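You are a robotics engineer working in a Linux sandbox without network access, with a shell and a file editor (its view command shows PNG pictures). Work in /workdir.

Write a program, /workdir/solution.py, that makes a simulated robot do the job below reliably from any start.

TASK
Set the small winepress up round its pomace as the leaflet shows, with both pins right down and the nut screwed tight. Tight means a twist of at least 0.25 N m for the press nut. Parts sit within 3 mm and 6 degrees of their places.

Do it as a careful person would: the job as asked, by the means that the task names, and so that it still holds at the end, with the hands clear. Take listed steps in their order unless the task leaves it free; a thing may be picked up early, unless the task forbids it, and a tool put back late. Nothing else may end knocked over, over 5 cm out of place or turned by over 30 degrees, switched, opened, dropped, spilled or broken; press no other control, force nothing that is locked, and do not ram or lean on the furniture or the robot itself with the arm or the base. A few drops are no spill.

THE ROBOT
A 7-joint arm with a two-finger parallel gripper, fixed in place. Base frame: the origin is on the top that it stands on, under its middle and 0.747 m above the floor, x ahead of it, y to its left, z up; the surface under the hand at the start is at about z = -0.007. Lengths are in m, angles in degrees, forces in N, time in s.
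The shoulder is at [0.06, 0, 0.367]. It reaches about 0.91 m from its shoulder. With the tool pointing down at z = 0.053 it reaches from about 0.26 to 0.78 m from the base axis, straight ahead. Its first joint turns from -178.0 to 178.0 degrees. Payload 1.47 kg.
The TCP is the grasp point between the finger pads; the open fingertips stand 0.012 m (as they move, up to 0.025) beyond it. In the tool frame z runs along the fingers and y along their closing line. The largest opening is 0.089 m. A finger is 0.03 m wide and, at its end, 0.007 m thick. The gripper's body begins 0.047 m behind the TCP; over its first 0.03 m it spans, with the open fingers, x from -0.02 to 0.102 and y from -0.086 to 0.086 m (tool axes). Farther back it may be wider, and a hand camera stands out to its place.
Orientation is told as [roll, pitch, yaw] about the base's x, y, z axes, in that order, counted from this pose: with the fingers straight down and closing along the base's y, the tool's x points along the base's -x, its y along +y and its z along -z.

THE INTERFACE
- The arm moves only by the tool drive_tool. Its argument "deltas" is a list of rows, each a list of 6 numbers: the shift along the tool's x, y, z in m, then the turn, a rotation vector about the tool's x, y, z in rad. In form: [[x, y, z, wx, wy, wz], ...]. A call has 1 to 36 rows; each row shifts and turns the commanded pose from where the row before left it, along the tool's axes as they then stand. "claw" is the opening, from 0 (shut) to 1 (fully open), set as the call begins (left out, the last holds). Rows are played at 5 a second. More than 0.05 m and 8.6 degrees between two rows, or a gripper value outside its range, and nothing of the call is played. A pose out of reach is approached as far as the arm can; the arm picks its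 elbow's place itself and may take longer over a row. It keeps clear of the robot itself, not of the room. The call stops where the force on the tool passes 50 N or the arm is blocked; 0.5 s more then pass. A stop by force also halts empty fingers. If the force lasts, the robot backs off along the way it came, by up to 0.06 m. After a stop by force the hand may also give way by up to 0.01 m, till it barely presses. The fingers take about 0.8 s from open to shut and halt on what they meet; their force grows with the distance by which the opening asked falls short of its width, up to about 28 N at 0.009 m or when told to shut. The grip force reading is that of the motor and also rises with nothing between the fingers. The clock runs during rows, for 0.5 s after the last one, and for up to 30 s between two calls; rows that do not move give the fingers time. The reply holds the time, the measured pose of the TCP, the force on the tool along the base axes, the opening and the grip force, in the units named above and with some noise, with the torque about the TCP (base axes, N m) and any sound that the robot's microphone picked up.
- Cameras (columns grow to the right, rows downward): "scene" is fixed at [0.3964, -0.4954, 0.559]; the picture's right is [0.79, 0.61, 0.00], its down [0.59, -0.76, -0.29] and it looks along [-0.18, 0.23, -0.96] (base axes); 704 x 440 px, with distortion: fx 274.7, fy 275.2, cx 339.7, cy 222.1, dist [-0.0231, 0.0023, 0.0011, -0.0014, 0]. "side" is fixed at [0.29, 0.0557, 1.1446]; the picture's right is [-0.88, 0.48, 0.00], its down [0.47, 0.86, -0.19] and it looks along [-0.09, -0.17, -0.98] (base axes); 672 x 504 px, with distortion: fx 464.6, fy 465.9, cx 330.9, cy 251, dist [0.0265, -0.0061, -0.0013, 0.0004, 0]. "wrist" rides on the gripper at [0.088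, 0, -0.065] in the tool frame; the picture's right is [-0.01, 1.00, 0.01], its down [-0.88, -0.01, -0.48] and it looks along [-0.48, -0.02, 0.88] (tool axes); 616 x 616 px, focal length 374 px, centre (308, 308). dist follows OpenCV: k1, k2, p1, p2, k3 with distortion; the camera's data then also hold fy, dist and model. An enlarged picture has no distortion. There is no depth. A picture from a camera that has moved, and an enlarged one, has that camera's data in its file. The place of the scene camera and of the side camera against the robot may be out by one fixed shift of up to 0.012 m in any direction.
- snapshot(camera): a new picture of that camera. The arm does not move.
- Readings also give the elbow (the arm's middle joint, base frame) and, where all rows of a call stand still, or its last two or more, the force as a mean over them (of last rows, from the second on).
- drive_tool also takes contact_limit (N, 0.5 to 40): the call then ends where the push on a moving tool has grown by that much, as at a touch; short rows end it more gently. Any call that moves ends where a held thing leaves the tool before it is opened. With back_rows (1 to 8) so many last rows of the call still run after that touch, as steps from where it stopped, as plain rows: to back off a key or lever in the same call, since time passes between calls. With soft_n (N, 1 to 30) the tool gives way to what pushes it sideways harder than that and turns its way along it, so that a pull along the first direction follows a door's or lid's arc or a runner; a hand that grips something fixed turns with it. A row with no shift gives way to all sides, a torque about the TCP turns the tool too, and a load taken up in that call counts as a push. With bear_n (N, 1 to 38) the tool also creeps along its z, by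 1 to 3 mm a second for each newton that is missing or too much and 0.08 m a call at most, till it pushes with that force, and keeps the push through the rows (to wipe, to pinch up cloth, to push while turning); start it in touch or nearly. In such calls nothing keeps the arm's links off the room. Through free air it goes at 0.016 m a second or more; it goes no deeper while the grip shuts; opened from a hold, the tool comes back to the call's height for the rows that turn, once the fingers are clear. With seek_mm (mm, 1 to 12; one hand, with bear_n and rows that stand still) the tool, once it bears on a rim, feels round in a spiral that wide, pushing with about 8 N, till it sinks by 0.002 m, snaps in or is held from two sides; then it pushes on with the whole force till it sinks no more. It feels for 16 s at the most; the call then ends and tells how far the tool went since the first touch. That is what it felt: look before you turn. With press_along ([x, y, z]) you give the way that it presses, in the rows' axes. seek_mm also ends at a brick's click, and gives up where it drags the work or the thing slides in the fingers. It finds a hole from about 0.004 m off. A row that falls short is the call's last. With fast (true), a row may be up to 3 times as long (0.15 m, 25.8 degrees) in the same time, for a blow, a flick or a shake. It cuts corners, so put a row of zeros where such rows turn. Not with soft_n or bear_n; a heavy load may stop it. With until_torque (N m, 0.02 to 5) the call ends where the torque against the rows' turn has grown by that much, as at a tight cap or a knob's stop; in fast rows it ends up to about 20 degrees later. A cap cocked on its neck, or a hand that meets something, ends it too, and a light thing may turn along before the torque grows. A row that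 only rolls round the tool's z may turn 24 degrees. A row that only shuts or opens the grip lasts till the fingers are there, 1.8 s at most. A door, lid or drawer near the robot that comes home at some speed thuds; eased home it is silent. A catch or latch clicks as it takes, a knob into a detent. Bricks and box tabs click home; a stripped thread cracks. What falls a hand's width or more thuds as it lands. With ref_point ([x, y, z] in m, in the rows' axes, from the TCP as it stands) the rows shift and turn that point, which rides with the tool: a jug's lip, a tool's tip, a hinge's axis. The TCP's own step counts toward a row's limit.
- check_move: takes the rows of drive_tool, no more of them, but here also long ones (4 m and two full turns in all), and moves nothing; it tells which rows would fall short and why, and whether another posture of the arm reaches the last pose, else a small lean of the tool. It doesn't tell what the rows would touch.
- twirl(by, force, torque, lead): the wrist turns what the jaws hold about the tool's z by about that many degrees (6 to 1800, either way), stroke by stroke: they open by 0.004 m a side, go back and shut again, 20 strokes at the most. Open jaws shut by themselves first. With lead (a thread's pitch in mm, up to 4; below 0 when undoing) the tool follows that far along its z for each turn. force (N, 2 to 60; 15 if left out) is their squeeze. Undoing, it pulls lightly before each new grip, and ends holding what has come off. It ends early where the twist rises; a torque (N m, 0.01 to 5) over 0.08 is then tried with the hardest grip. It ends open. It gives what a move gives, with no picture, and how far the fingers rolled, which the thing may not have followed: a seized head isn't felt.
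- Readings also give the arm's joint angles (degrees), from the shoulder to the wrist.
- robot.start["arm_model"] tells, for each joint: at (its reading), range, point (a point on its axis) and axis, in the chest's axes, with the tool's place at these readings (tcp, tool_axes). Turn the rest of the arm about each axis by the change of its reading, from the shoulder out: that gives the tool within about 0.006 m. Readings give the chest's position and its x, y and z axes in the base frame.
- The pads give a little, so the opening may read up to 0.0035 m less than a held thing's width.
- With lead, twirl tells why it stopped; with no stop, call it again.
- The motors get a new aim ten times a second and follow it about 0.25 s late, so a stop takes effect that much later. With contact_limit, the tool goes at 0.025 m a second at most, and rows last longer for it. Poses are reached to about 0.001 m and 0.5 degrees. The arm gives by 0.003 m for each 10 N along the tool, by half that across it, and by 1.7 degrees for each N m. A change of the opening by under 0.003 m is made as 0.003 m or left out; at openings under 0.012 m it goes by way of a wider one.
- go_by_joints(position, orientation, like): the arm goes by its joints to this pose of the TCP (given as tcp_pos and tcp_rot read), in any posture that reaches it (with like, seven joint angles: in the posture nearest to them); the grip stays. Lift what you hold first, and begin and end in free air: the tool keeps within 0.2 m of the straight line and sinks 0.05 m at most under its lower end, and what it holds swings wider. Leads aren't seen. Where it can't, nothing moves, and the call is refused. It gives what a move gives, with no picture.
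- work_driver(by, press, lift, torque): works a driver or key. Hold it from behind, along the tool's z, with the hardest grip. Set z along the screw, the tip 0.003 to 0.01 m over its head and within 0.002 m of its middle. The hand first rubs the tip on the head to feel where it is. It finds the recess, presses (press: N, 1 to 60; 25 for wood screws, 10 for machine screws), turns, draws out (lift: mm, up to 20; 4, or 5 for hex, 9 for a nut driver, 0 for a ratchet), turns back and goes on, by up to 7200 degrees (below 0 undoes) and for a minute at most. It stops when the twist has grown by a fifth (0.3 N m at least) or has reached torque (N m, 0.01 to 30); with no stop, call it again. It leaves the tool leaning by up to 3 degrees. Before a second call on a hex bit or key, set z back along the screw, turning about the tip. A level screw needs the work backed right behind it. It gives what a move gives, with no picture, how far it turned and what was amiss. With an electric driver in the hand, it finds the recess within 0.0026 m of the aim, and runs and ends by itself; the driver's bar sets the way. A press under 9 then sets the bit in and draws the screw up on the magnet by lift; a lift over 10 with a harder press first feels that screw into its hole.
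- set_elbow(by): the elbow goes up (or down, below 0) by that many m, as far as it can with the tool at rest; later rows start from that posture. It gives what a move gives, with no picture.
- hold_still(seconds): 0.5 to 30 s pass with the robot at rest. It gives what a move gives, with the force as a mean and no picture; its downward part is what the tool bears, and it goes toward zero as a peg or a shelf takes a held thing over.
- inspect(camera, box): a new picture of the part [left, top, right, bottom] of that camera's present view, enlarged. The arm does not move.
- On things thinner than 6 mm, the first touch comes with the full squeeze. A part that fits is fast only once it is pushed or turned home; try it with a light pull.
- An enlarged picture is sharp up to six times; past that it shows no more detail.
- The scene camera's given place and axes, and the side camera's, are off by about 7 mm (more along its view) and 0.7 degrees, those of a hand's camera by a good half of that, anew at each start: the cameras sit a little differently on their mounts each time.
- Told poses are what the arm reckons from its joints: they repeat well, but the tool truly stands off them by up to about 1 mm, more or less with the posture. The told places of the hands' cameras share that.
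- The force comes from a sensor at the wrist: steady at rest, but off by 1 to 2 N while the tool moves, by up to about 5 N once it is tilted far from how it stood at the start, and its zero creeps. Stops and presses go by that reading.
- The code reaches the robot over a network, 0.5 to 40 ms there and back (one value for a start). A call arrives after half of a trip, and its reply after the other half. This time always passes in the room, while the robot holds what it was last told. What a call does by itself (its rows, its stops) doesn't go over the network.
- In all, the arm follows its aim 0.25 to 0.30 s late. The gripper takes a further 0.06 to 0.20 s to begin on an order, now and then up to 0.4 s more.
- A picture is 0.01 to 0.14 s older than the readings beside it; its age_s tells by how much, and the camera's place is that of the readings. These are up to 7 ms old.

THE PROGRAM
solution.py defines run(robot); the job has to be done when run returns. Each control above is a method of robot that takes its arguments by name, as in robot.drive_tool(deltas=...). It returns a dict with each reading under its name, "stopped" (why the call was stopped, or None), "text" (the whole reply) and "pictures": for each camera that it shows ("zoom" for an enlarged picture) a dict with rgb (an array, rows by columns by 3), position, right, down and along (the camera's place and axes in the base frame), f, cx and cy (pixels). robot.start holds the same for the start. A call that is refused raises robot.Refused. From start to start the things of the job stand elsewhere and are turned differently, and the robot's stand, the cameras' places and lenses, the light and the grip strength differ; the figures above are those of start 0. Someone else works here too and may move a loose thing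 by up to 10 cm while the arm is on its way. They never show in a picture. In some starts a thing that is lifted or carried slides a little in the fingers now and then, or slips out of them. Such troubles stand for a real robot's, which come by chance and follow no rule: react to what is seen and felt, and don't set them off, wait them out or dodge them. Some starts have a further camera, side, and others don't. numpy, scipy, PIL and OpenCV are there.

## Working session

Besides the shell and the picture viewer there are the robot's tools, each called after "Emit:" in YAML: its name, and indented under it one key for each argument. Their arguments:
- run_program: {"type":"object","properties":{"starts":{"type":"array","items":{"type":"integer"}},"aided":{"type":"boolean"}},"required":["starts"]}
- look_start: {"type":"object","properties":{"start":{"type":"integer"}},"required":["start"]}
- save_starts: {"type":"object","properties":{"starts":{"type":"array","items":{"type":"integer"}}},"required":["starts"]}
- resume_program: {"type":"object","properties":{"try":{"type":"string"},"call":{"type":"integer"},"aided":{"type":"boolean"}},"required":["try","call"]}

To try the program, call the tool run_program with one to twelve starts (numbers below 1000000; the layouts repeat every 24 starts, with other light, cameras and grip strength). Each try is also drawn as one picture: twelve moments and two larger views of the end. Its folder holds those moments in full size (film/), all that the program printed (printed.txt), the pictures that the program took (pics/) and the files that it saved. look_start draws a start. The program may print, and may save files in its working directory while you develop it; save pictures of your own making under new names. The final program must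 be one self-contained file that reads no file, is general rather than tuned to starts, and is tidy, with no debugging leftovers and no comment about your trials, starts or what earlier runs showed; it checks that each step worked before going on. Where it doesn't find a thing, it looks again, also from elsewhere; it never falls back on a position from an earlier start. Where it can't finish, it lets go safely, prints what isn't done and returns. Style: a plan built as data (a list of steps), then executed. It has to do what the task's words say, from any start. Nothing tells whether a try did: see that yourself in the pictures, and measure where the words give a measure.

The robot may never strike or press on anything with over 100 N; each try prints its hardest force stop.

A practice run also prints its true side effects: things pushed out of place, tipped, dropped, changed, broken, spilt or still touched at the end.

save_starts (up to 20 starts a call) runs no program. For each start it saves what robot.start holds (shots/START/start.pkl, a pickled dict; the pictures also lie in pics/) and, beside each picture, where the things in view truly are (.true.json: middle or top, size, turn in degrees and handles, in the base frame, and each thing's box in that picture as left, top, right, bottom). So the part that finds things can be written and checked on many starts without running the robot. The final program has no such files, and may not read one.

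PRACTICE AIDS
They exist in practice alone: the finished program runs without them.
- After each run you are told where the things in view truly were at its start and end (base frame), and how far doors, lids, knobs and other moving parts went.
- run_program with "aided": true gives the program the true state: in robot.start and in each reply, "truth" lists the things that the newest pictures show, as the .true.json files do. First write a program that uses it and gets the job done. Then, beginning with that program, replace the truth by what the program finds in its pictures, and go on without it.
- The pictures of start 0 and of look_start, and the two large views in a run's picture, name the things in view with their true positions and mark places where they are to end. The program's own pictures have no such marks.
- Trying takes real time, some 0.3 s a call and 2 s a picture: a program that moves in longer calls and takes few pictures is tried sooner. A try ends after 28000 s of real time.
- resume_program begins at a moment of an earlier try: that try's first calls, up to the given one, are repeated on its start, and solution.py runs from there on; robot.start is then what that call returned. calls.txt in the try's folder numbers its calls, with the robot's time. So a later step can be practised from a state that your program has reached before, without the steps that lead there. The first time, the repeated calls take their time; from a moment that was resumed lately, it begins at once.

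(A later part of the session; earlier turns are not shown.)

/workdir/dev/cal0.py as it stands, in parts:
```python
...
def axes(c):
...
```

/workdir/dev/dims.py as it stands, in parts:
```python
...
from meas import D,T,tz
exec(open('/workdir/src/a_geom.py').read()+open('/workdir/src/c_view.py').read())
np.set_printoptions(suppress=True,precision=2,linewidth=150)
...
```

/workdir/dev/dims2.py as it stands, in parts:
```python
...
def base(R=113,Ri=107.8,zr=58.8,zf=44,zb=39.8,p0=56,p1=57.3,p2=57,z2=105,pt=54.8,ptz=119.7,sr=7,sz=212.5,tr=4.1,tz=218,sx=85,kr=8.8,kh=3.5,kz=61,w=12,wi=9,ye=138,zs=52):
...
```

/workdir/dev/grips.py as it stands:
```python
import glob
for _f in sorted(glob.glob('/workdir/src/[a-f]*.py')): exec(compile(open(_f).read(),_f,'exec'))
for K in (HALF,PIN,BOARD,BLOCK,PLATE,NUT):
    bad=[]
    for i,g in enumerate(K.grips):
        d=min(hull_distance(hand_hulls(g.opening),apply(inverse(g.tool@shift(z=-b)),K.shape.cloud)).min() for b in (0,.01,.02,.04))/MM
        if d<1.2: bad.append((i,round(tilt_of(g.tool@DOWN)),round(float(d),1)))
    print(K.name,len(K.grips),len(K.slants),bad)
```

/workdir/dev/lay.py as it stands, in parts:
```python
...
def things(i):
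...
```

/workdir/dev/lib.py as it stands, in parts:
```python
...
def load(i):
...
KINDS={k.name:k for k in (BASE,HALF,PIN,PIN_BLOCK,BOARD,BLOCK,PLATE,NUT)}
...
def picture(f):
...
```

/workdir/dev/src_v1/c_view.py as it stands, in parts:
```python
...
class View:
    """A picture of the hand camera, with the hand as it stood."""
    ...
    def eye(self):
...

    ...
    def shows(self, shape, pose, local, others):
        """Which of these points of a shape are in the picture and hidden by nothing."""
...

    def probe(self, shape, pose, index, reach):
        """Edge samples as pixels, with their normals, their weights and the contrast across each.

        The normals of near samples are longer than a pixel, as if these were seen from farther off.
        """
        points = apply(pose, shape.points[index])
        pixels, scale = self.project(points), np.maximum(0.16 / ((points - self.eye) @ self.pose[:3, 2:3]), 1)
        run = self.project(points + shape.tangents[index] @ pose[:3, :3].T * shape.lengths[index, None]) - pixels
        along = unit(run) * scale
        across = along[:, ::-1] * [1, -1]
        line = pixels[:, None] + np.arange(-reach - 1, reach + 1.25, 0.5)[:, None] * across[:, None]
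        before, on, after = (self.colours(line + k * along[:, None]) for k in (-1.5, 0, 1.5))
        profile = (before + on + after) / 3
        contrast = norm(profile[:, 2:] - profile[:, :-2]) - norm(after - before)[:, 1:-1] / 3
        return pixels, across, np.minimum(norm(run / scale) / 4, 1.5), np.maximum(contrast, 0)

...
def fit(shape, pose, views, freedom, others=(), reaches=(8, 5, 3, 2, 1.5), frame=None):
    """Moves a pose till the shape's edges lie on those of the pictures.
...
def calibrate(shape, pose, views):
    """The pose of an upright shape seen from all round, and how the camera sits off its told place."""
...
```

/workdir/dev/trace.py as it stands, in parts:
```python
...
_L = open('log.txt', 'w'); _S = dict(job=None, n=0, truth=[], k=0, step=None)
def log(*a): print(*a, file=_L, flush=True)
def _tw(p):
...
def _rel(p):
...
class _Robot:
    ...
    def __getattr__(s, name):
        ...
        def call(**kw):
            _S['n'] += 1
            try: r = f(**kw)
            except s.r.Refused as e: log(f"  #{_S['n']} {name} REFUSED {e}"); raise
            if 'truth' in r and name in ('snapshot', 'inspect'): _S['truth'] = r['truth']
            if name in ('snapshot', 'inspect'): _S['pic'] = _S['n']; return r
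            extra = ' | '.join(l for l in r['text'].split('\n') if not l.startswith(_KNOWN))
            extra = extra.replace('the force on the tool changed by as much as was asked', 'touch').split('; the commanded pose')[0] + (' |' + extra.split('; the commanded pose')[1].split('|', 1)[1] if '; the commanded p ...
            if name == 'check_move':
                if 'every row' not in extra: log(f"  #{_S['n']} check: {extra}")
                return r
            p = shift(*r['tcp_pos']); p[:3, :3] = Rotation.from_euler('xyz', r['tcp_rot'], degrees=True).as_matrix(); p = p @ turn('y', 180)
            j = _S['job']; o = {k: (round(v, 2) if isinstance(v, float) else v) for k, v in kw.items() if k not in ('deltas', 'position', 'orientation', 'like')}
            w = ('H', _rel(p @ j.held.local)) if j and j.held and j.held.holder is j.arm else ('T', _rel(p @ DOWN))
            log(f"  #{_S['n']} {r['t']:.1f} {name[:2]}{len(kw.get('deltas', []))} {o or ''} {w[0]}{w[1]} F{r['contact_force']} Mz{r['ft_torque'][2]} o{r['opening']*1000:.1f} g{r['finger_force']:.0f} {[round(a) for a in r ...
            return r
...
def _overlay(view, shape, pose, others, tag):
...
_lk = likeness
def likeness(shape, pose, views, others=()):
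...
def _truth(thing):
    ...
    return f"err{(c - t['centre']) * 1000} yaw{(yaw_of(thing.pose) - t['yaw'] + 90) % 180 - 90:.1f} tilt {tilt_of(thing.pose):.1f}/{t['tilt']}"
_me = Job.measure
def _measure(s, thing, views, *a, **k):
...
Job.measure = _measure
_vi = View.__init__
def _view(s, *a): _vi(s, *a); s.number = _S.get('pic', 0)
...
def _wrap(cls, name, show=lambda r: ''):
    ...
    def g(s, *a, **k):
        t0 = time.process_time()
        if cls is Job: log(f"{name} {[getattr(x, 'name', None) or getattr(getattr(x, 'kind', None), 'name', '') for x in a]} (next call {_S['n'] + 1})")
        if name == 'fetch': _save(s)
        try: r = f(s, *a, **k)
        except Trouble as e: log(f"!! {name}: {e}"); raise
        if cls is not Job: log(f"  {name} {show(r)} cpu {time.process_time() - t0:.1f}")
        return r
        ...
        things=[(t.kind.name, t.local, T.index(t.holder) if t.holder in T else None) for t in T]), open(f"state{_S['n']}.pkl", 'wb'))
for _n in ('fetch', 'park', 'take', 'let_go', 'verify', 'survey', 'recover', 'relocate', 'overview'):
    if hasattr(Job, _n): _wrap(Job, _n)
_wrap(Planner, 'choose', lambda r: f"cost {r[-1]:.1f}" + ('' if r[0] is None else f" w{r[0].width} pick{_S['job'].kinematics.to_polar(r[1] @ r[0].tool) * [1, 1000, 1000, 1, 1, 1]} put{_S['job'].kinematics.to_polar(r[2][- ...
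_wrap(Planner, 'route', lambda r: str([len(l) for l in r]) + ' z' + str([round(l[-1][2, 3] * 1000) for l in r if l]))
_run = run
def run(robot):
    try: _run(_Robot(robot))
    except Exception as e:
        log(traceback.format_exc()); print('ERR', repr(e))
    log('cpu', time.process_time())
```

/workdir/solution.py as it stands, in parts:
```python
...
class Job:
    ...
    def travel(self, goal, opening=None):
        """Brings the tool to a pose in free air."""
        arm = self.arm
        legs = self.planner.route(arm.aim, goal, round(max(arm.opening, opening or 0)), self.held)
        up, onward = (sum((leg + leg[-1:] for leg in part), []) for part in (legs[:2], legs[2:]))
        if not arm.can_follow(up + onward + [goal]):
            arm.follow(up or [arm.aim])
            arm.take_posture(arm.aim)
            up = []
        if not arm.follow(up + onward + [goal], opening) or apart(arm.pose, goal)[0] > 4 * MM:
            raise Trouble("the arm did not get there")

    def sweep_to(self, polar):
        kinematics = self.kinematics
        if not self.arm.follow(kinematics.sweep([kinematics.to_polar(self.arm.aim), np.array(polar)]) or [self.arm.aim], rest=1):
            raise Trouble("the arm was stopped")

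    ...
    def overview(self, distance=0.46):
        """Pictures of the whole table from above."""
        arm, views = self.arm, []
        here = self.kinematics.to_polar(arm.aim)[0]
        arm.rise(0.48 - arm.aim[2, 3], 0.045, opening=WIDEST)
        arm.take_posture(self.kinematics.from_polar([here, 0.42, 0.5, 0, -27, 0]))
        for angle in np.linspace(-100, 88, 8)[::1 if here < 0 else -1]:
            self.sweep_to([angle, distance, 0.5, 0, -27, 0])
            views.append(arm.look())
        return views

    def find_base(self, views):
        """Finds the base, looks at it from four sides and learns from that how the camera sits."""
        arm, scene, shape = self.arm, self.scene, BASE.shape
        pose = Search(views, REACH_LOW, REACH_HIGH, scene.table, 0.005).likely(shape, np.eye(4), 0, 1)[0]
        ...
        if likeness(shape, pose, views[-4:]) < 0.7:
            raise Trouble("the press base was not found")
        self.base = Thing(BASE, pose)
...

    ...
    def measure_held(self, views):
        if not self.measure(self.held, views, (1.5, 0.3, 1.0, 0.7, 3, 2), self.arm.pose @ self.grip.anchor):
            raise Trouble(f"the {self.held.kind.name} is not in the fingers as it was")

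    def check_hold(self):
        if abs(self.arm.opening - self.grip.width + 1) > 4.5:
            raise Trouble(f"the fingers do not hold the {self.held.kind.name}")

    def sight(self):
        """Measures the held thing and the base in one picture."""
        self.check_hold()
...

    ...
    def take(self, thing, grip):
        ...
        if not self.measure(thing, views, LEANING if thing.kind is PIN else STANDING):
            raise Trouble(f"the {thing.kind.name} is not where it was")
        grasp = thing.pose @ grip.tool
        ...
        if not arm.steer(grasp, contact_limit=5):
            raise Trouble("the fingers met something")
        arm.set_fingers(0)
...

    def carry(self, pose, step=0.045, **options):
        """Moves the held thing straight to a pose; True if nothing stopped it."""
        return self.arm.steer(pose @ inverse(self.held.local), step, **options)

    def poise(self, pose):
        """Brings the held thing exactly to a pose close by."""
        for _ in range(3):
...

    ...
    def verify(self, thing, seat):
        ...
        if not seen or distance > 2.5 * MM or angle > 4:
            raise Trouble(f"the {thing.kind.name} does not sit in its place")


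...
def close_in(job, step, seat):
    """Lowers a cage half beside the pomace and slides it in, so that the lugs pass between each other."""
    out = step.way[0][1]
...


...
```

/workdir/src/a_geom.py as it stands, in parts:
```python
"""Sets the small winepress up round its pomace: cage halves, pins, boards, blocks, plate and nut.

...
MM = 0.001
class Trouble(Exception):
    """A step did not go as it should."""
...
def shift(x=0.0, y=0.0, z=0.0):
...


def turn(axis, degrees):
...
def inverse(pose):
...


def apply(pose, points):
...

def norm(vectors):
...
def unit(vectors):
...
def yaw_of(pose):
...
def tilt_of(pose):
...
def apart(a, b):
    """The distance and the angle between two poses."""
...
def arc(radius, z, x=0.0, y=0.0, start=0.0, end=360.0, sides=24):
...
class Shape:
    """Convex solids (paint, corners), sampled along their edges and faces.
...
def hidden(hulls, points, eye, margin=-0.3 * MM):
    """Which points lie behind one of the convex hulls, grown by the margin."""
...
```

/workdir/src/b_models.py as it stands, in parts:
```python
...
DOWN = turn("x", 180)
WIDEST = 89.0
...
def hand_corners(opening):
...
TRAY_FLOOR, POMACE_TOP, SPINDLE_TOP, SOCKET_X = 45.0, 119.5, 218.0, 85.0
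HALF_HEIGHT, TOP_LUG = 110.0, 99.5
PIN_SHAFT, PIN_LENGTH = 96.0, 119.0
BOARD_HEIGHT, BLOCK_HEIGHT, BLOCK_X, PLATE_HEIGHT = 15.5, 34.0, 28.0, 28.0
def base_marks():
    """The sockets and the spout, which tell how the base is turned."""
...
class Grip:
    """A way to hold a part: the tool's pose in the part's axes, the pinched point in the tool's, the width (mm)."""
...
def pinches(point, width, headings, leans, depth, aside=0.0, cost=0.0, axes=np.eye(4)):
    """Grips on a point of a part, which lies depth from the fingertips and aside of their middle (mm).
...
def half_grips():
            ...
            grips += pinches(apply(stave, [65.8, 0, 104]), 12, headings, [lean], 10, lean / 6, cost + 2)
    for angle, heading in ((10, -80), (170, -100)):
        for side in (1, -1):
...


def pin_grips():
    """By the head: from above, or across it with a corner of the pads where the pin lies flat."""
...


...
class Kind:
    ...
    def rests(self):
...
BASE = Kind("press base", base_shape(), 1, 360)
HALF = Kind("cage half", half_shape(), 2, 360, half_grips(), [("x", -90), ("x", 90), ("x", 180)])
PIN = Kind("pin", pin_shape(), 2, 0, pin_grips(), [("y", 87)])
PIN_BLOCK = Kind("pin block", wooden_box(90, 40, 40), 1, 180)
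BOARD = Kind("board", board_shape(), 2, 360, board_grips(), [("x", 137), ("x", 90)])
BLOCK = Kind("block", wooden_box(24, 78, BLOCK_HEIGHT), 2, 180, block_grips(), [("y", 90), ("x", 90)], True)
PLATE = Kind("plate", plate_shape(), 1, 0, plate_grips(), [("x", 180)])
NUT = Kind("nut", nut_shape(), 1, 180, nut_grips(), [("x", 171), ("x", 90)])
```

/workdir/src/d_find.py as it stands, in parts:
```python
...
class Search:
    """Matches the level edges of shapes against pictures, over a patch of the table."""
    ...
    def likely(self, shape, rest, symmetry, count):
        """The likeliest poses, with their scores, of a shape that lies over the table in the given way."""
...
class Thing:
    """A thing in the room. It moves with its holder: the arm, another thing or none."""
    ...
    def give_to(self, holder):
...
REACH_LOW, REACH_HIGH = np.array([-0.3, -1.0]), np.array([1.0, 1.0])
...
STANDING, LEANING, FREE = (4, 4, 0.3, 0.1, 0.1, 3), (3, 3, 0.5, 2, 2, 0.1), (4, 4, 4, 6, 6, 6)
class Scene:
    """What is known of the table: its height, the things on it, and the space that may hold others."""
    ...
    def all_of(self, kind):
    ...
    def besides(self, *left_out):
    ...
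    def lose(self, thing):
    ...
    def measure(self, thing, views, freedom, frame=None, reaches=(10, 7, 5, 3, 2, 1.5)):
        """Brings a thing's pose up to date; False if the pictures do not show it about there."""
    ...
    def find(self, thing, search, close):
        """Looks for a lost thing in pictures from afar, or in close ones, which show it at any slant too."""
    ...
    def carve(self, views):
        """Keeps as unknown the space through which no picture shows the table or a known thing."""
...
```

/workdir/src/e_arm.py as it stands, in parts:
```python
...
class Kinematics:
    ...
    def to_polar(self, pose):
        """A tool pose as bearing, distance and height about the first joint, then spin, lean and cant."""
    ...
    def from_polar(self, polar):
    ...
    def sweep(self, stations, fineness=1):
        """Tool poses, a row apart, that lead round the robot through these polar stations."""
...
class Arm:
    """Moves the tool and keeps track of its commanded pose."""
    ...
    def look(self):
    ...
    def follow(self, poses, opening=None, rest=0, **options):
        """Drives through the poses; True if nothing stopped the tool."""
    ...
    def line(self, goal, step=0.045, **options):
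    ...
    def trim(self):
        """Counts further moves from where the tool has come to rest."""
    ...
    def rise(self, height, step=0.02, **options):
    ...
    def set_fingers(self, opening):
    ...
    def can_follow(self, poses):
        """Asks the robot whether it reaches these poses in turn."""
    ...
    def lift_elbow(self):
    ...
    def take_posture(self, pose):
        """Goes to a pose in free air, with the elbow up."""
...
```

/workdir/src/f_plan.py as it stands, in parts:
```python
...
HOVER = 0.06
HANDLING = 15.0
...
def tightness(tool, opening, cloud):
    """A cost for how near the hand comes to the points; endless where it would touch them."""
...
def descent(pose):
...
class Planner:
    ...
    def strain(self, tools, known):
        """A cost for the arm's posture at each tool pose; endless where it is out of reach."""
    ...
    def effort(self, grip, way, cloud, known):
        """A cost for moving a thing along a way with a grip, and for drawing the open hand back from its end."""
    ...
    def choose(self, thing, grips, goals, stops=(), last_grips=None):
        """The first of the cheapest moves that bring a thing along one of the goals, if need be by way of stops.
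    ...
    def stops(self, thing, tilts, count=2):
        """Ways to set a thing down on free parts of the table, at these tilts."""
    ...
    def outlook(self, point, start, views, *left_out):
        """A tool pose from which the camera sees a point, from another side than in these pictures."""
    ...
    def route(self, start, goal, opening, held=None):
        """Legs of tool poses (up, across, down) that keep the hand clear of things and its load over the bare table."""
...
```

```bash
cd /workdir && python3 - <<'EOF'
s=open('src/b_models.py').read()
old=s[s.index("    for angle, heading in ((10, -80)"):s.index("def pin_grips")]
new='''    for (angle, heading, z), lean in itertools.product(((10, -80, 54), (170, -100, 64)), (58, 72, 108)):
        point = apply(turn("z", angle), [66.1, 0, z + (lean - 90) / 4])
        grips += pinches(point, 8, [heading], [lean], 3, cost=5) + pinches(point, 8, [heading + 180], [-lean], 3, cost=5)
    return grips


'''
open('src/b_models.py','w').write(s.replace(old,new))
EOF
cat > src/g_job.py <<'EOF'


# ---------------------------------------------------------------- looking and handling

class Job:
    def __init__(self, robot):
        self.arm = Arm(robot)
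        self.kinematics = self.arm.kinematics
        self.scene = Scene()
        self.planner = Planner(self.kinematics, self.scene)
        self.base = self.held = self.grip = None

    # ---- moving about

    def travel(self, goal, opening=None):
        """Brings the tool to a pose in free air."""
        arm = self.arm
        legs = self.planner.route(arm.aim, goal, round(max(arm.opening, opening or 0)), self.held)
        up, onward = (sum((leg + leg[-1:] for leg in part), []) for part in (legs[:2], legs[2:]))
        if not arm.can_follow(up + onward + [goal]):
            arm.follow(up or [arm.aim])
            arm.take_posture(arm.aim)
            up = []
        arrived = arm.follow(up + onward + [goal], opening)
        self.check_hold()
        if not arrived or apart(arm.pose, goal)[0] > 4 * MM:
            raise Trouble("the arm did not get there")
        arm.lift_elbow()

    def sweep_to(self, polar):
        kinematics = self.kinematics
        if not self.arm.follow(kinematics.sweep([kinematics.to_polar(self.arm.aim), np.array(polar)]) or [self.arm.aim], rest=1):
            raise Trouble("the arm was stopped")

    # ---- finding things

    def overview(self, distance=0.46):
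        """Pictures of the whole table from above."""
        arm, views = self.arm, []
        here = self.kinematics.to_polar(arm.aim)[0]
        arm.rise(0.48 - arm.aim[2, 3], 0.045, opening=WIDEST)
        arm.take_posture(self.kinematics.from_polar([here, 0.42, 0.5, 0, -27, 0]))
        for angle in np.linspace(-100, 88, 8)[::1 if here < 0 else -1]:
            self.sweep_to([angle, distance, 0.5, 0, -27, 0])
            views.append(arm.look())
        return views

    def find_base(self, views):
        """Finds the base, looks at it from four sides and learns from that how the camera sits."""
        arm, scene, shape = self.arm, self.scene, BASE.shape
        pose = Search(views, REACH_LOW, REACH_HIGH, scene.table, 0.005).likely(shape, np.eye(4), 0, 1)[0][1]
        angle, distance = self.kinematics.to_polar(pose @ DOWN)[:2]
        self.sweep_to([angle, distance, 0.45, -135, 0, 0])
        for spin in (-135, -45, 45, 135):
            self.sweep_to([angle, distance, 0.33, spin, 0, 0])
            views.append(arm.look())
        pose = fit(shape, pose, views[-4:], (8, 8, 8, 0.01, 0.01, 0.1), reaches=(18, 14, 10, 6))
        for rough in (True, False):
            pose, arm.mount = calibrate(shape, pose, views)
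            scene.table = pose[2, 3]
            for view in views:
                view.pose = view.told @ arm.mount
            if rough:
                search = Search(views[-4:], pose[:2, 3] - 0.145, pose[:2, 3] + 0.145, scene.table, 0.002)
                marks = search.likely(Shape(*base_marks()), np.eye(4), 360, 1)[0][1]
                pose = shift(*pose[:3, 3]) @ turn("z", yaw_of(marks))
        if likeness(shape, pose, views[-4:]) < 0.7:
            raise Trouble("the press base was not found")
        self.base = Thing(BASE, pose)
        scene.things = [self.base]

    def scan(self, views):
        """Looks for all lost things in pictures of the whole table."""
        search = Search(views, REACH_LOW, REACH_HIGH, self.scene.table, 0.0025)
        for thing in list(self.scene.lost):
            self.scene.find(thing, search, close=False)

    def survey(self):
        views = self.overview()
        self.find_base(views)
        self.scene.lost = [Thing(kind, self.base.pose) for kind in (HALF, BOARD, PLATE, NUT, PIN_BLOCK, BLOCK, PIN)
                           for _ in range(kind.count)]
        self.scan(views[:-4])
        self.scene.carve(views)

    def look_at(self, thing, views=()):
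        """These pictures and two more of the thing's place, from other sides."""
        views = list(views)
        for _ in range(2):
            self.travel(self.planner.outlook(thing.middle, self.arm.aim, views, thing), WIDEST)
            views.append(self.arm.look())
        return views

    def review(self, thing):
        """Looks whether a thing and those round it are where they were, and finds those that are not."""
        scene, views = self.scene, self.look_at(thing)
        for other in list(scene.things):
            plain = sum(view.share(other.shape, other.pose, scene.besides(other)) for view in views) > 1.3
            if other is thing or plain and norm(other.middle - thing.middle) < 0.25:
                if not scene.measure(other, views, LEANING if other.kind is PIN and tilt_of(other.pose) < 10 else STANDING):
                    scene.lose(other)
        near = [other for other in scene.lost if norm((other.middle - thing.middle)[:2]) < 0.25]
        if near:
            views = self.look_at(thing, views)
        for other in sorted(near, key=lambda other: (other.kind is PIN, -other.shape.radius)):
            scene.find(other, Search(views, other.middle[:2] - 0.27, other.middle[:2] + 0.27, scene.table, 0.0025), close=True)

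    def seek(self, thing):
        """Looks for a lost thing where it was last, then all over the table."""
        self.review(thing)
        if thing in self.scene.lost:
            self.scan(self.overview(np.random.uniform(0.36, 0.54)))
        if thing in self.scene.lost:
            raise Trouble(f"a {thing.kind.name} was not found")

    # ---- measuring

    def check_hold(self):
        if self.held and abs(self.arm.opening - self.grip.width + 1) > 4.5:
            raise Trouble(f"the fingers do not hold the {self.held.kind.name}")

    def measure_held(self):
        self.check_hold()
        views = [self.arm.look()]
        if not self.scene.measure(self.held, views, (2, 0.3, 2, 0.8, 4, 3), self.arm.pose @ self.grip.anchor):
            raise Trouble(f"the {self.held.kind.name} is not in the fingers as it was")
        return views

    def measure_base(self, views):
        self.scene.measure(self.base, views, (0.5, 0.5, 0.1, 0.01, 0.01, 0.1), reaches=(5, 3, 2, 1.5))

    def sight(self):
        """Measures the held thing and the base in one picture."""
        views = self.measure_held()
        self.measure_base(views)
        return views

    def at(self, seat, x=0.0, y=0.0, z=0.0, yaw=0.0):
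        """The pose that lies off a seat by so many millimetres along its axes."""
        return self.base.pose @ seat @ shift(x * MM, y * MM, z * MM) @ turn("z", yaw)

    def offset(self, seat):
        """How far the held thing is off a seat (mm)."""
        return (inverse(self.at(seat)) @ self.held.pose)[:3, 3] / MM

    def misfit(self, thing, seat):
        """How far (mm) and by how much (degrees) a thing is off a seat."""
        middle = shift(*thing.shape.middle)
        poses = [thing.pose @ spin @ middle for spin in thing.kind.turns]
        distance, angle = min((apart(pose, self.at(seat) @ middle) for pose in poses), key=lambda miss: miss[1])
        return distance / MM, angle if thing.kind.symmetry else tilt_of(thing.pose)

    # ---- taking and putting

    def grasp(self, move):
        """Brings the open hand to a thing, looks at it once more and shuts the fingers on it."""
        arm, thing, grip = self.arm, move.thing, move.grip
        thing.pose = thing.pose @ move.take
        self.travel(thing.pose @ grip.tool @ shift(z=-HOVER), grip.opening)
        if not self.scene.measure(thing, [arm.look()], STANDING):
            raise Trouble(f"the {thing.kind.name} is not where it was")
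        arm.line(thing.pose @ grip.tool @ shift(z=-0.04), rest=1)
        arm.trim()
        if not arm.line(thing.pose @ grip.tool, 4 * MM, contact_limit=4):
            arm.line(arm.aim @ shift(z=-0.04))
            raise Trouble("the fingers met something")
        arm.set_fingers(0)
        self.held, self.grip = thing, grip
        thing.pose, thing.seat = thing.pose @ inverse(move.put), None
        thing.give_to(arm)
        self.check_hold()

    def lift(self):
        """Raises the held thing till it is clear of all that stands round it."""
        body, cloud = apply(self.held.pose, self.held.shape.cloud), self.scene.cloud(self.held)[len(self.scene.stand.cloud):]
        near = cloud[cKDTree(body[:, :2]).query(cloud[:, :2], distance_upper_bound=6 * MM)[0] < 1]
        self.arm.rise(max(near[:, 2].max(initial=-1) - body[:, 2].min(), 0) + 0.02, 0.008)
        self.measure_held()

    def carry(self, pose, step=0.045, **options):
        """Moves the held thing straight to a pose; True if nothing stopped it."""
        free = self.arm.line(pose @ inverse(self.held.local), step, **options)
        self.check_hold()
        return free

    def poise(self, pose):
        """Brings the held thing exactly to a pose close by."""
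        for _ in range(3):
            self.carry(pose, rest=3, contact_limit=6)
            if apart(self.held.pose, pose)[0] < 0.45 * MM:
                break
            self.arm.trim()

    def let_go(self, holder=None):
        arm = self.arm
        arm.set_fingers(self.grip.opening)
        self.held.give_to(holder)
        self.held = None
        arm.line(arm.aim @ shift(z=-HOVER), 0.012)

    def park(self, way):
        """Sets the held thing down on the table."""
        self.travel(way[0] @ inverse(self.held.local))
        self.measure_held()
        self.carry(way[1], contact_limit=4)
        self.carry(shift(z=-0.006) @ way[-1], 2 * MM, contact_limit=3)
        self.let_go()

    def aside(self, thing, grips):
        """A move that sets a thing down on a free spot, as nearly upright as the hand can."""
        kind = thing.kind
        for tilt in (0, 30, 50, 70):
            tilts = [turn("y", tilt) @ turn("z", side) for side in range(0, max(kind.symmetry, 1) if tilt else 1, 90)]
            goals = self.planner.stops(thing, kind.rests[1:] if kind is PIN else tilts)
            move = goals and self.planner.choose(thing, grips, goals)
            if move:
                return move
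        raise Trouble(f"the hand cannot move the {kind.name}")

    def free_hand(self):
        """Leaves the hand empty: what it still holds is set down on the table."""
        arm, thing = self.arm, self.held
        if thing and arm.opening < 3:
            self.held = None
            self.scene.lose(thing)
            arm.rise(0.03)
        elif thing:
            self.lift()
            self.park(self.aside(thing, [Grip(inverse(thing.local), self.grip.anchor, self.grip.width, 0)]).way)

    # ---- the steps

    def free_seats(self, step):
        return [seat for seat in step.seats if all(thing.seat is not seat for thing in self.scene.things)]

    def plan(self, step, thing):
        """The next move that brings a thing toward a free seat, and that seat if it gets there."""
        kind, planner = thing.kind, self.planner
        seats = [(seat, yaw) for seat in self.free_seats(step) for yaw in step.yaws]
        goals = [[self.at(seat @ turn("z", yaw), *offset) for offset in step.way] for seat, yaw in seats]
        move = planner.choose(thing, step.grips, goals)
        if not move or move.cost > 2.2 * HANDLING:
            move = planner.choose(thing, kind.grips, goals, planner.stops(thing, kind.rests[kind is PIN:]), step.grips)
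        if not move:
            move = self.aside(thing, kind.grips)
            move.cost += 5 * HANDLING
        return move, next((seat for (seat, _), way in zip(seats, goals) if way is move.way), None)

    def advance(self, step):
        """Moves one part of a step: to its seat if that can be done with one grip."""
        scene = self.scene
        for thing in [thing for thing in scene.lost if thing.kind is step.kind]:
            self.seek(thing)
        loose = [thing for thing in scene.all_of(step.kind) if thing.seat is None]
        move, seat = min((self.plan(step, thing) for thing in loose), key=lambda plan: plan[0].cost)
        thing, before = move.thing, {thing: thing.middle for thing in scene.things}
        self.review(thing)
        if thing in scene.lost or any(norm(other.middle - before[other]) > 4 * MM for other in before):
            return
        self.grasp(move)
        self.lift()
        if seat is None:
            self.park(move.way)
            return
        self.travel(move.way[0] @ inverse(thing.local))
        step.action(self, step, seat)
        self.let_go(self.base)
        views = [self.arm.look()]
        self.measure_base(views)
        seen = scene.measure(thing, views, (2, 2, 0.5, 0.5, 0.5, 2 if thing.kind.symmetry else 0.01))
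        distance, angle = self.misfit(thing, seat)
        if not seen or distance > 2.2 or angle > 4 and thing.kind is not NUT:
            raise Trouble(f"the {thing.kind.name} does not sit in its place")
        thing.seat = seat


def close_in(job, step, seat):
    """Lowers a cage half beside the pomace and slides it in, so that the lugs pass between each other."""
    out = step.way[0][1]
    job.sight()
    job.carry(job.at(seat, *step.way[0]))
    job.carry(job.at(seat, 0, out, 5), contact_limit=5)
    job.carry(job.at(seat, 0, out, -4), 1.5 * MM, contact_limit=3)
    job.sight()
    floor = job.offset(seat)[2]
    job.poise(job.at(seat, 0, out, floor + 1.2))
    job.carry(job.at(seat, 0, 0, floor + 1.2), contact_limit=6)
    job.sight()
    job.poise(job.at(seat, 0, 0, floor + 0.6))
    job.carry(job.at(seat, 0, 0, floor - 0.3))


def insert_pin(job, step, seat):
    job.sight()
    job.carry(job.at(seat, z=PIN_SHAFT + 6))
    job.sight()
    height, tries = PIN_SHAFT + 1, 0
    offsets = np.vstack([[[0, 0]], arc(0.9, 0, sides=6)[:-1, :2], arc(1.8, 0, sides=12)[:-1, :2]])
    while tries < len(offsets):
        job.poise(job.at(seat, *offsets[tries], height + 2))
        job.carry(job.at(seat, *offsets[tries], -4), 1.5 * MM, contact_limit=3)
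        sunk = height - job.offset(seat)[2]
        height -= sunk
        if height < 2:
            return
        tries = 0 if sunk > 4 else tries + 1


def lay_on(job, step, seat):
    job.sight()
    job.poise(job.at(seat, *step.way[0]))
    for offset in step.way[1:-1]:
        job.carry(job.at(seat, *offset), contact_limit=4)
    job.sight()
    job.poise(job.at(seat, *step.way[-2]))
    job.carry(job.at(seat, z=-5), 2 * MM, contact_limit=3)


def screw_on(job, step, seat):
    arm = job.arm
    job.sight()
    seat = seat @ turn("z", yaw_of(inverse(job.at(seat)) @ job.held.pose))
    job.carry(job.at(seat, z=25))
    job.sight()
    job.poise(job.at(seat, z=24))
    job.carry(job.at(seat, z=5), 1.5 * MM, contact_limit=3)
    job.sight()
    for stroke in range(16):
        free = arm.follow([arm.aim @ turn("z", 20 * k) for k in range(1, 10)], bear_n=4, until_torque=0.4)
        if not free:
            break
        job.sight()
        here = arm.aim
        arm.set_fingers(job.grip.opening)
        job.held.give_to(job.base)
        arm.rise(0.032)
        arm.follow([arm.aim @ turn("z", -20 * k) for k in range(1, 10)])
        arm.line(here @ turn("z", -180), contact_limit=5)
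        arm.set_fingers(0)
        job.held.pose = job.held.pose @ turn("z", 180)
        job.held.give_to(arm)


@dataclass(eq=False)
class Step:
    """A kind of part, its seats in the base's axes, the offsets by which it comes to a seat, and how it is put in."""
    name: str
    kind: Kind
    grips: list
    seats: list
    way: list
    action: object
    yaws: tuple = (0,)


def seats(count, x, z):
    return [turn("z", 180 * side) @ shift(x * MM, 0, z * MM) for side in range(count)]


def from_above(*heights):
    return [(0, 0, height) for height in (*heights, 0)]


BOARD_TOP = POMACE_TOP + BOARD_HEIGHT
BLOCK_TOP = BOARD_TOP + BLOCK_HEIGHT

PLAN = [
    Step("cage halves", HALF, HALF.grips, seats(2, 0, TRAY_FLOOR), [(0, 22, 45), (0, 22, 0), (0, 11, 0), (0, 0, 0)], close_in),
    Step("pins", PIN, PIN.grips, seats(2, SOCKET_X, TRAY_FLOOR + TOP_LUG - PIN_SHAFT), from_above(125, 40), insert_pin),
    Step("boards", BOARD, BOARD.grips, seats(2, 0, POMACE_TOP), [(0, 15, 65), (0, 1, 45), (0, 1, 20), (0, 0, 0)], lay_on),
    Step("blocks", BLOCK, BLOCK.grips, seats(2, BLOCK_X, BOARD_TOP), [(10, 0, 55), (0, 0, 35), (0, 0, 0)], lay_on),
    Step("plate", PLATE, PLATE.grips, seats(1, 0, BLOCK_TOP), from_above(75, 54), lay_on),
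    Step("nut", NUT, NUT.grips[:1], seats(1, 0, BLOCK_TOP + PLATE_HEIGHT),
         [(0, 0, 47)] + [(0, 0, 0, -yaw) for yaw in range(0, 181, 20)], screw_on, tuple(range(0, 180, 15))),
]


def run(robot):
    job = Job(robot)
    job.survey()
    for step in PLAN:
        for _ in range(8):
            if not job.free_seats(step):
                break
            try:
                job.free_hand()
                job.advance(step)
            except (Trouble, robot.Refused) as trouble:
                print(f"{step.name}: {trouble}")
        else:
            return
EOF
python3 - <<'EOF'
s=open('/workdir/dev/trace.py').read()
old=s[s.index("_me = Job.measure"):s.index("_vi = View.__init__")]
new='''_me = Scene.measure
def _dump(s, thing, views, **k):
    j = _S['job']
    pickle.dump(dict(kind=thing.kind.name, held=thing.holder is j.arm, anchor=j.grip.anchor if j.grip else None, mount=j.arm.mount, truth=_S['truth'], table=s.table,
        views=[(getattr(w, 'number', 0), w.tool, w.opening) for w in views], others=[(t.kind.name, t.pose) for t in s.things if t is not thing], **k), _M); _M.flush()
def _measure(s, thing, views, *a, **k):
    j = _S['job']; before = thing.pose; ok = _me(s, thing, views, *a, **k); pose = thing.pose; v = _lk(thing.shape, pose, views, s.besides(thing))
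    fr = j.arm.pose @ j.grip.anchor if thing.holder is j.arm else before
    d = _tw(inverse(fr) @ pose @ inverse(before) @ fr); odd = not ok or v < .68 or norm(d[:3]) > 1.5 or norm(d[3:]) > 2
    log(f"  {'PIC' if odd else 'pic'}{_S['pic']}x{len(views)} {thing.kind.name}{' (held)' if thing.holder is j.arm else ''} {'' if ok else 'FAIL '}{v:.2f} d={d} at{_rel(pose)} {_truth(thing)}")
    if odd or len(views) == 1 and thing is not j.base: _overlay(views[-1], thing.shape, pose, s.besides(thing), thing.kind.name.replace(' ', ''))
    _dump(s, thing, views, before=before, after=pose, ok=ok, like=v, args=(a, k))
    return ok
_M = open('measures.pkl', 'wb')
Scene.measure = _measure
_fi = Scene.find
def _find(s, thing, search, close):
    before = thing.pose; t0 = time.process_time(); _fi(s, thing, search, close); ok = thing in s.things
    v = _lk(thing.shape, thing.pose, search.views, s.besides(thing))
    log(f"  {'FIND' if close or not ok else 'find'}{_S['pic']} {thing.kind.name} close={close} ok={ok} {v:.2f} at{_rel(thing.pose)} {_truth(thing)} cpu {time.process_time() - t0:.0f}")
    if close: _overlay(search.views[-1], thing.shape, thing.pose, s.besides(thing), 'find' + thing.kind.name.replace(' ', ''))
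    if close: _dump(s, thing, search.views, before=before, after=thing.pose, ok=ok, like=v, find=True)
Scene.find = _find
'''
s=s.replace(old,new)
s=s.replace("('fetch', 'park', 'take', 'let_go', 'verify', 'survey', 'recover', 'relocate', 'overview')","('advance', 'park', 'grasp', 'let_go', 'survey', 'seek', 'overview', 'aside')").replace("name == 'fetch'","name == 'advance'")
old=s[s.index("_wrap(Planner, 'choose'"):s.index("_wrap(Planner, 'route'")]
s=s.replace(old,'''_pol = lambda p: (_S['job'].kinematics.to_polar(p) * [1, 1000, 1000, 1, 1, 1]).round().astype(int)
_wrap(Planner, 'choose', lambda m: 'None' if m is None else f"cost {m.cost:.1f} g{(m.thing.kind.grips + [m.grip]).index(m.grip)} w{m.grip.width} pick{_pol(m.thing.pose @ m.take @ m.grip.tool)} put{_pol(m.way[-1] @ m.put @ m.grip.tool)}")
_wrap(Planner, 'outlook', lambda p: str(_pol(p)))
''')
s=s.replace("def log(*a): print(*a, file=_L, flush=True)","import re\ndef log(a): print(re.sub(r'(?<=\\S) +', ' ', a).replace('[ ', '['), file=_L, flush=True)").replace("log('cpu', time.process_time())","log(f'cpu {time.process_time():.0f}')")
s=s.replace("_S['truth'] = r['truth']","_S['truth'] = r['truth']")
open('/workdir/dev/trace.py','w').write(s)
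EOF
cat > dev/sum.sh <<'EOF'
#!/bin/bash
# sum.sh RUN [width]: short story of each try
for d in /workdir/runs/$1*; do echo "== $(basename $d)"; grep -E '^(advance|park|seek|overview|aside|!!|cpu|Traceback|[A-Za-z_.<>]*(Error|Trouble))|PIC|FIND|REFUSED|check:|left the tool|heard|out of reach|blocked|passed' $d/log.txt | cut -c1-${2:-170}; done
EOF
chmod +x dev/sum.sh; OMP_NUM_THREADS=1 python3 dev/grips.py | head -1; cat dev/plan0.py dev/det2.py; ls /tmp/scene*.pkl | wc -l
```

```text
cage half 124 90 []
exec(open('/workdir/dev/lib.py').read())
KN={k.name:k for k in (BASE,HALF,PIN,PIN_BLOCK,BOARD,BLOCK,PLATE,NUT)}
K=Kinematics(pickle.load(open('/workdir/shots/0/start.pkl','rb')))
def scene(i):
    sc=Scene(); sc.table,th,u=pickle.load(open(f'/tmp/scene{i}.pkl','rb')); sc.unknown=cKDTree(u); sc.things=[Thing(KN[n],p) for n,p in th]; return sc
if __name__=='__main__':
  for k in KN.values():
    if k.grips and sys.argv[1]=='0': print(k.name,np.array([tightness(g.tool,g.loose,k.shape.cloud) for g in k.grips][:45]))
  for i in map(int,sys.argv[1:]):
    sc=scene(i); P=Planner(K,sc); base=sc.things[0]; o=[]; t0=time.time()
    for step in PLAN:
        seats=[step.seat@s for s in step.kind.turns]
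        ways=[[base.pose@shift(*np.array(of)*MM)@seat for of in step.way] for seat in seats]
        ch=[(t,*P.choose(t,ways,step.kind.grips)) for t in sc.all_of(step.kind) if t.holder is not base]
        t,g,pose,way,c=min(ch,key=lambda c:c[-1])
        if g is None: o.append('   NONE      '); way=ways[0]
        else:
            a=K.to_polar(way[-1]@g.tool); o.append(f"{c:4.1f}/{a[4]:3.0f}/{g.width}{'*' if c>=AWKWARD else ' '} ")
        t.pose=way[-1]; t.give_to(base)
    print(f'{i:2d}',*o,round(time.time()-t0,1),flush=True)
exec(open('/workdir/dev/lib.py').read())
sys.path.insert(0,'dev'); from lay import things
ims=[]
for i in map(int,sys.argv[2:]):
    V,pb,R=calibrated(i); t0=time.time()
    sc=Scene(); sc.table=pb[2,3]; sc.things=[Thing(BASE,pb)]
    se=Search(V[:6],REACH_LOW,REACH_HIGH,sc.table,.0025)
    N={HALF:'cage half',BOARD:'half-moon board',PLATE:'pressure plate',NUT:'press nut',PIN_BLOCK:'pin block',BLOCK:'press block'}
    o=[]
    for k,n in N.items():
        for _ in range(k.count):
            p=sc.spot(k,se,sc.besides())
            if p is None: o.append('NONE'); continue
            o.append(f"{min(apart(p,q)[0] for q in R[n])*1000:.0f}/{likeness(k.shape,p,V[:6],sc.besides()):.2f}"); sc.things.append(Thing(k,p))
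    b=sc.all_of(PIN_BLOCK)[0]
    sc.things+=[Thing(PIN,shift(x,0,.005),b) for x in (-.025,.025)]
    t1=time.time(); sc.carve(V[:6]+V[7:])
    print(i,*o,round(t1-t0,1),round(time.time()-t1,1))
    pickle.dump((sc.table,[(t.kind.name,t.pose) for t in sc.things],sc.unknown.data),open(f'/tmp/scene{i}.pkl','wb'))
    H=np.zeros((100,65)); P=sc.unknown.data; ij=np.round((P[:,:2]-REACH_LOW)/.02).astype(int); np.maximum.at(H,(ij[:,1],ij[:,0]),P[:,2])
    im=cv2.applyColorMap(cv2.resize((H/.32*255).astype(np.uint8),None,fx=5,fy=5,interpolation=0),cv2.COLORMAP_BONE)
    px=lambda q:((np.array(q)[...,:2]-REACH_LOW)/.004+2).astype(np.int32)
    for u in px(sc.cloud()[::5]): im[u[1],u[0]]=(0,200,255)
    for t in things(i)+load(i)[1]:
        if t['name'] in('leaflet','apple juice bottle'): cv2.polylines(im,[px(apply(tpose(t),np.array([(1,1,0),(1,-1,0),(-1,-1,0),(-1,1,0)])*t['size']/2))],True,(0,0,255))
    im=im[::-1].copy(); cv2.putText(im,str(i),(10,30),0,1,(0,0,255),2); ims.append(im)
tile(ims,6,sys.argv[1])
24
```

```bash
cd /workdir && python3 - <<'EOF'
s=open('src/c_view.py').read()
s=s.replace('''    def probe(self''','''    def share(self, shape, pose, others):
        """How much of a shape is in sight."""
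        facing = (unit(apply(inverse(pose), self.eye) - shape.spots) * shape.normals).sum(1) > 0.4
        spots = shape.spots[facing][::3]
        spots = spots[~hidden(shape.hulls, spots, apply(inverse(pose), self.eye))]
        return self.shows(shape, pose, spots, others).sum() / max(len(spots), 1)

    def probe(self''')
open('src/c_view.py','w').write(s)
EOF
cat > dev/plan0.py <<'EOF'
exec(open('/workdir/dev/lib.py').read())
class R: start=pickle.load(open('/workdir/shots/0/start.pkl','rb'))
def job_of(i):
    j=Job(R); sc=j.scene; sc.table,th,u=pickle.load(open(f'/tmp/scene{i}.pkl','rb')); sc.unknown=cKDTree(u); sc.things=[Thing(KINDS[n],p) for n,p in th]; j.base=sc.things[0]; return j
def play(j,step,only=None):
    o=[]
    for _ in range(6):
        if not j.free_seats(step) or (only and only.seat is not None): break
        try: m,seat=min((j.plan(step,t) for t in ([only] if only else j.scene.all_of(step.kind)) if t.seat is None),key=lambda p:p[0].cost)
        except Trouble as e: o.append('STUCK'); break
        a=j.kinematics.to_polar(m.way[-1]@m.put@m.grip.tool); m.thing.pose=m.way[-1]; m.thing.seat=seat
        o.append(f"{m.cost-15:.0f}/{a[4]:.0f}" if seat is not None else f"PARK{m.cost-15:.0f}t{tilt_of(m.way[-1]):.0f}")
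        if m.cost>85 and m.thing.kind is not PIN: p=m.way[-1]; m.thing.pose=shift(*p[:2,3],j.scene.table)@turn('z',yaw_of(p))
    return ' '.join(o)
if __name__=='__main__':
  for i in map(int,sys.argv[1:]):
    j=job_of(i); t0=time.time()
    print(f'{i:2d}',' | '.join(play(j,s) for s in PLAN),round(time.time()-t0),flush=True)
EOF
export OMP_NUM_THREADS=1; (timeout 550 python3 dev/plan0.py $(seq 0 11) > /tmp/p0.txt 2>&1 & timeout 550 python3 dev/plan0.py $(seq 12 23) > /tmp/p1.txt 2>&1; wait); cat /tmp/p0.txt /tmp/p1.txt; nproc
```

```text
 0 2/-26 3/26 | 0/-0 0/8 | 2/10 5/10 | 1/-15 1/15 | 0/-0 | 0/-0 14
/workdir/src/f_plan.py:59: UserWarning: Gimbal lock detected. Setting third angle to zero since it is not possible to uniquely determine all angles.
  joints, reached, pivots = self.kinematics.solve(tools)
 1 2/-26 8/-35 | 0/8 2/20 | STUCK | 1/15 2/8 | 0/8 | 0/-0 45
 2 2/-26 6/-35 | 0/0 1/-0 | 0/10 5/30 | 1/15 5/-15 | 0/0 | 0/0 14
 3 2/-26 5/35 | 0/8 1/8 | 0/10 4/10 | 1/15 2/15 | 0/15 | PARK16t0 0/-0 12
 4 2/-26 6/-26 | 0/0 1/20 | STUCK | 1/15 3/-25 | 0/8 | 2/-0 40
 5 3/26 3/26 | 0/0 1/-0 | 0/10 8/40 | 1/15 1/-8 | 1/25 | 0/0 11
 6 3/26 4/-26 | 2/30 5/45 | 1/0 4/10 | 1/15 1/15 | 0/-0 | PARK17t0 0/0 16
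 7 3/-35 5/35 | 1/8 2/20 | 0/10 10/-10 | 2/25 13/35 | 0/15 | 10/0 9
 8 3/-26 3/26 | 0/0 2/-28 | 1/-10 18/-0 | 1/15 11/0 | 0/8 | PARK17t0 1/0 22
 9 3/26 4/26 | 2/-28 3/-35 | 5/10 7/40 | 1/15 2/15 | 0/-0 | 0/0 15
10 2/-26 3/26 | 1/-20 1/-20 | 3/-0 8/40 | 1/15 1/-15 | 0/0 | 0/0 11
11 2/-26 3/26 | 1/-20 1/20 | 0/10 1/-0 | 1/15 1/-15 | 0/-0 | 6/-0 12
12 2/-26 3/-26 | 2/30 3/30 | 0/-10 5/30 | 1/15 1/15 | 0/0 | PARK17t0 0/-0 12
13 3/-26 4/35 | 0/8 2/30 | 0/10 10/10 | 4/15 12/8 | 0/15 | PARK21t0 5/-0 11
14 3/26 4/-26 | 2/-28 3/-35 | 0/10 2/10 | 1/15 1/15 | 0/-0 | 0/-0 9
15 3/-35 3/35 | 0/0 2/30 | 1/-10 6/10 | 1/15 6/8 | 0/8 | 3/0 12
16 2/-26 4/26 | 0/-0 1/20 | 0/10 PARK18t0 1/0 | 1/15 1/8 | 0/-0 | 0/-0 20
17 2/-26 3/-26 | 1/20 4/32 | 0/-10 PARK17t0 0/-10 | 1/15 5/15 | 0/-0 | 0/0 21
18 3/-26 4/-26 | 0/0 1/-0 | 0/10 PARK19t0 2/-0 | 1/15 1/15 | 0/-0 | PARK15t0 0/-0 21
19 2/-26 3/26 | 1/20 3/30 | 0/10 PARK17t0 0/-10 | 1/15 1/-15 | 0/-0 | 6/-0 22
20 3/-26 3/26 | 0/-0 3/-28 | 0/-10 4/10 | 1/15 2/-0 | 1/25 | PARK16t0 0/0 12
21 2/-26 3/26 | 0/-0 1/0 | 0/10 4/10 | 1/15 1/15 | 0/15 | 0/0 15
22 3/26 3/26 | 0/0 0/-0 | 0/-10 4/30 | 1/-15 1/15 | 0/-0 | STUCK 13
23 2/-26 4/-35 | 0/-0 0/8 | 7/30 9/40 | 1/15 1/15 | 0/8 | 1/-0 17
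1
```

```bash
cd /workdir && cat > dev/why.py <<'EOF'
import sys; sys.path.insert(0,'dev')
from plan0 import *
import warnings; warnings.simplefilter('ignore')
for i,K in ((1,BOARD),(4,BOARD),(22,NUT)):
    j=job_of(i); P=j.planner
    for t in j.scene.all_of(K):
        cloud=j.scene.cloud(t); known=cKDTree(cloud)
        print(i,t.pose[:3,3],round(yaw_of(t.pose)),'grip pt',apply(t.pose,[0,.038*(K is BOARD),0]),j.kinematics.to_polar(t.pose@shift(0,.038*(K is BOARD))@DOWN)[:2])
        G=[(g,t.pose@s) for g in K.grips for s in K.turns]
        st=P.strain([p@g.tool for g,p in G],known); ok=[(g,p) for (g,p),c in zip(G,st) if c<1e9]
        ok2=[(g,p) for g,p in ok if tightness(p@g.tool,g.opening,cloud)<1e9 and apply(p@g.tool,hand_corners(g.opening))[:,2].min()>j.scene.table]
        print('  reach',len(ok),'free',len(ok2),'all',sum(P.effort(g,descent(p),cloud,known)<1e9 for g,p in ok2[:60]))
        if len(ok2)<25:
          for g,p in ok2[:8]:
            T=[q@g.tool for q in descent(p)[::-1]]; T+=[T[0]@shift(z=-b) for b in (.02,.06)]
            print('   ',j.kinematics.to_polar(T[0])[3:].round(),np.array([tightness(x,g.opening,cloud) for x in T]),P.strain(T,known))
EOF
OMP_NUM_THREADS=1 python3 dev/why.py
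```

```text
1 [ 0.23  0.09 -0.01] 42 grip pt [ 0.2   0.12 -0.01] [39.95  0.19]
  reach 160 free 37 all 25
1 [ 0.18  0.22 -0.01] 129 grip pt [ 0.15  0.2  -0.01] [65.84  0.22]
  reach 267 free 10 all 0
    [-83.  40.  -0.] [2.2   inf  inf 0.04 0.  ] [0.19 0.   0.   0.02 0.  ]
    [-70.  20.  -0.] [2.89  inf  inf 2.42 0.45] [0.   0.1  0.58 0.04 0.25]
    [-69.  40.  -0.] [2.83  inf  inf  inf  inf] [1.24 0.25 0.   0.58 0.  ]
    [-11.  40.   0.] [2.63  inf  inf  inf  inf] [1.13 0.21 0.   0.49 0.  ]
    [111. -20.   0.] [2.45  inf  inf 1.25 0.  ] [2.57 1.46 0.9  1.45 0.52]
    [125. -20.   0.] [3.85  inf  inf 1.91 0.  ] [2.75 1.81 0.99 1.84 0.88]
    [-83.  30.  -0.] [2.58  inf  inf 1.23 0.  ] [0.   0.   0.23 0.   0.01]
    [-83.  40.  -0.] [1.44  inf  inf 0.06 0.  ] [0.08 0.   0.   0.   0.  ]
4 [ 0.08 -0.28 -0.01] 14 grip pt [ 0.07 -0.25 -0.01] [-87.73   0.25]
  reach 356 free 300 all 58
4 [ 0.19  0.14 -0.01] 95 grip pt [ 0.15  0.14 -0.01] [56.8   0.16]
  reach 142 free 13 all 0
    [-64.  30.   0.] [1.43  inf  inf 1.15 0.  ] [0.   0.27 0.95 0.09 0.13]
    [-63.  40.   0.] [2.2  1.8   inf 2.43 1.94] [0. 0. 0. 0. 0.]
    [-50.  20.   0.] [2.35  inf  inf 1.07 0.  ] [0.65 1.72 3.92 1.31 1.99]
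    [-50.  30.   0.] [0.65 2.47  inf 0.   0.  ] [0.   0.03 0.28 0.   0.  ]
    [-49.  40.   0.] [0.03 0.55  inf 0.   0.  ] [0. 0. 0. 0. 0.]
    [-35.  40.   0.] [1.13 4.2   inf 0.02 0.23] [0. 0. 0. 0. 0.]
    [-63.  30.   0.] [1.66  inf  inf 0.97 0.  ] [0.05 0.39 1.04 0.16 0.13]
    [-62.  40.   0.] [2.26  inf  inf 2.26 0.49] [0. 0. 0. 0. 0.]
22 [ 0.75  0.46 -0.01] 148 grip pt [ 0.75  0.46 -0.01] [33.62  0.83]
  reach 0 free 0 all 0
```

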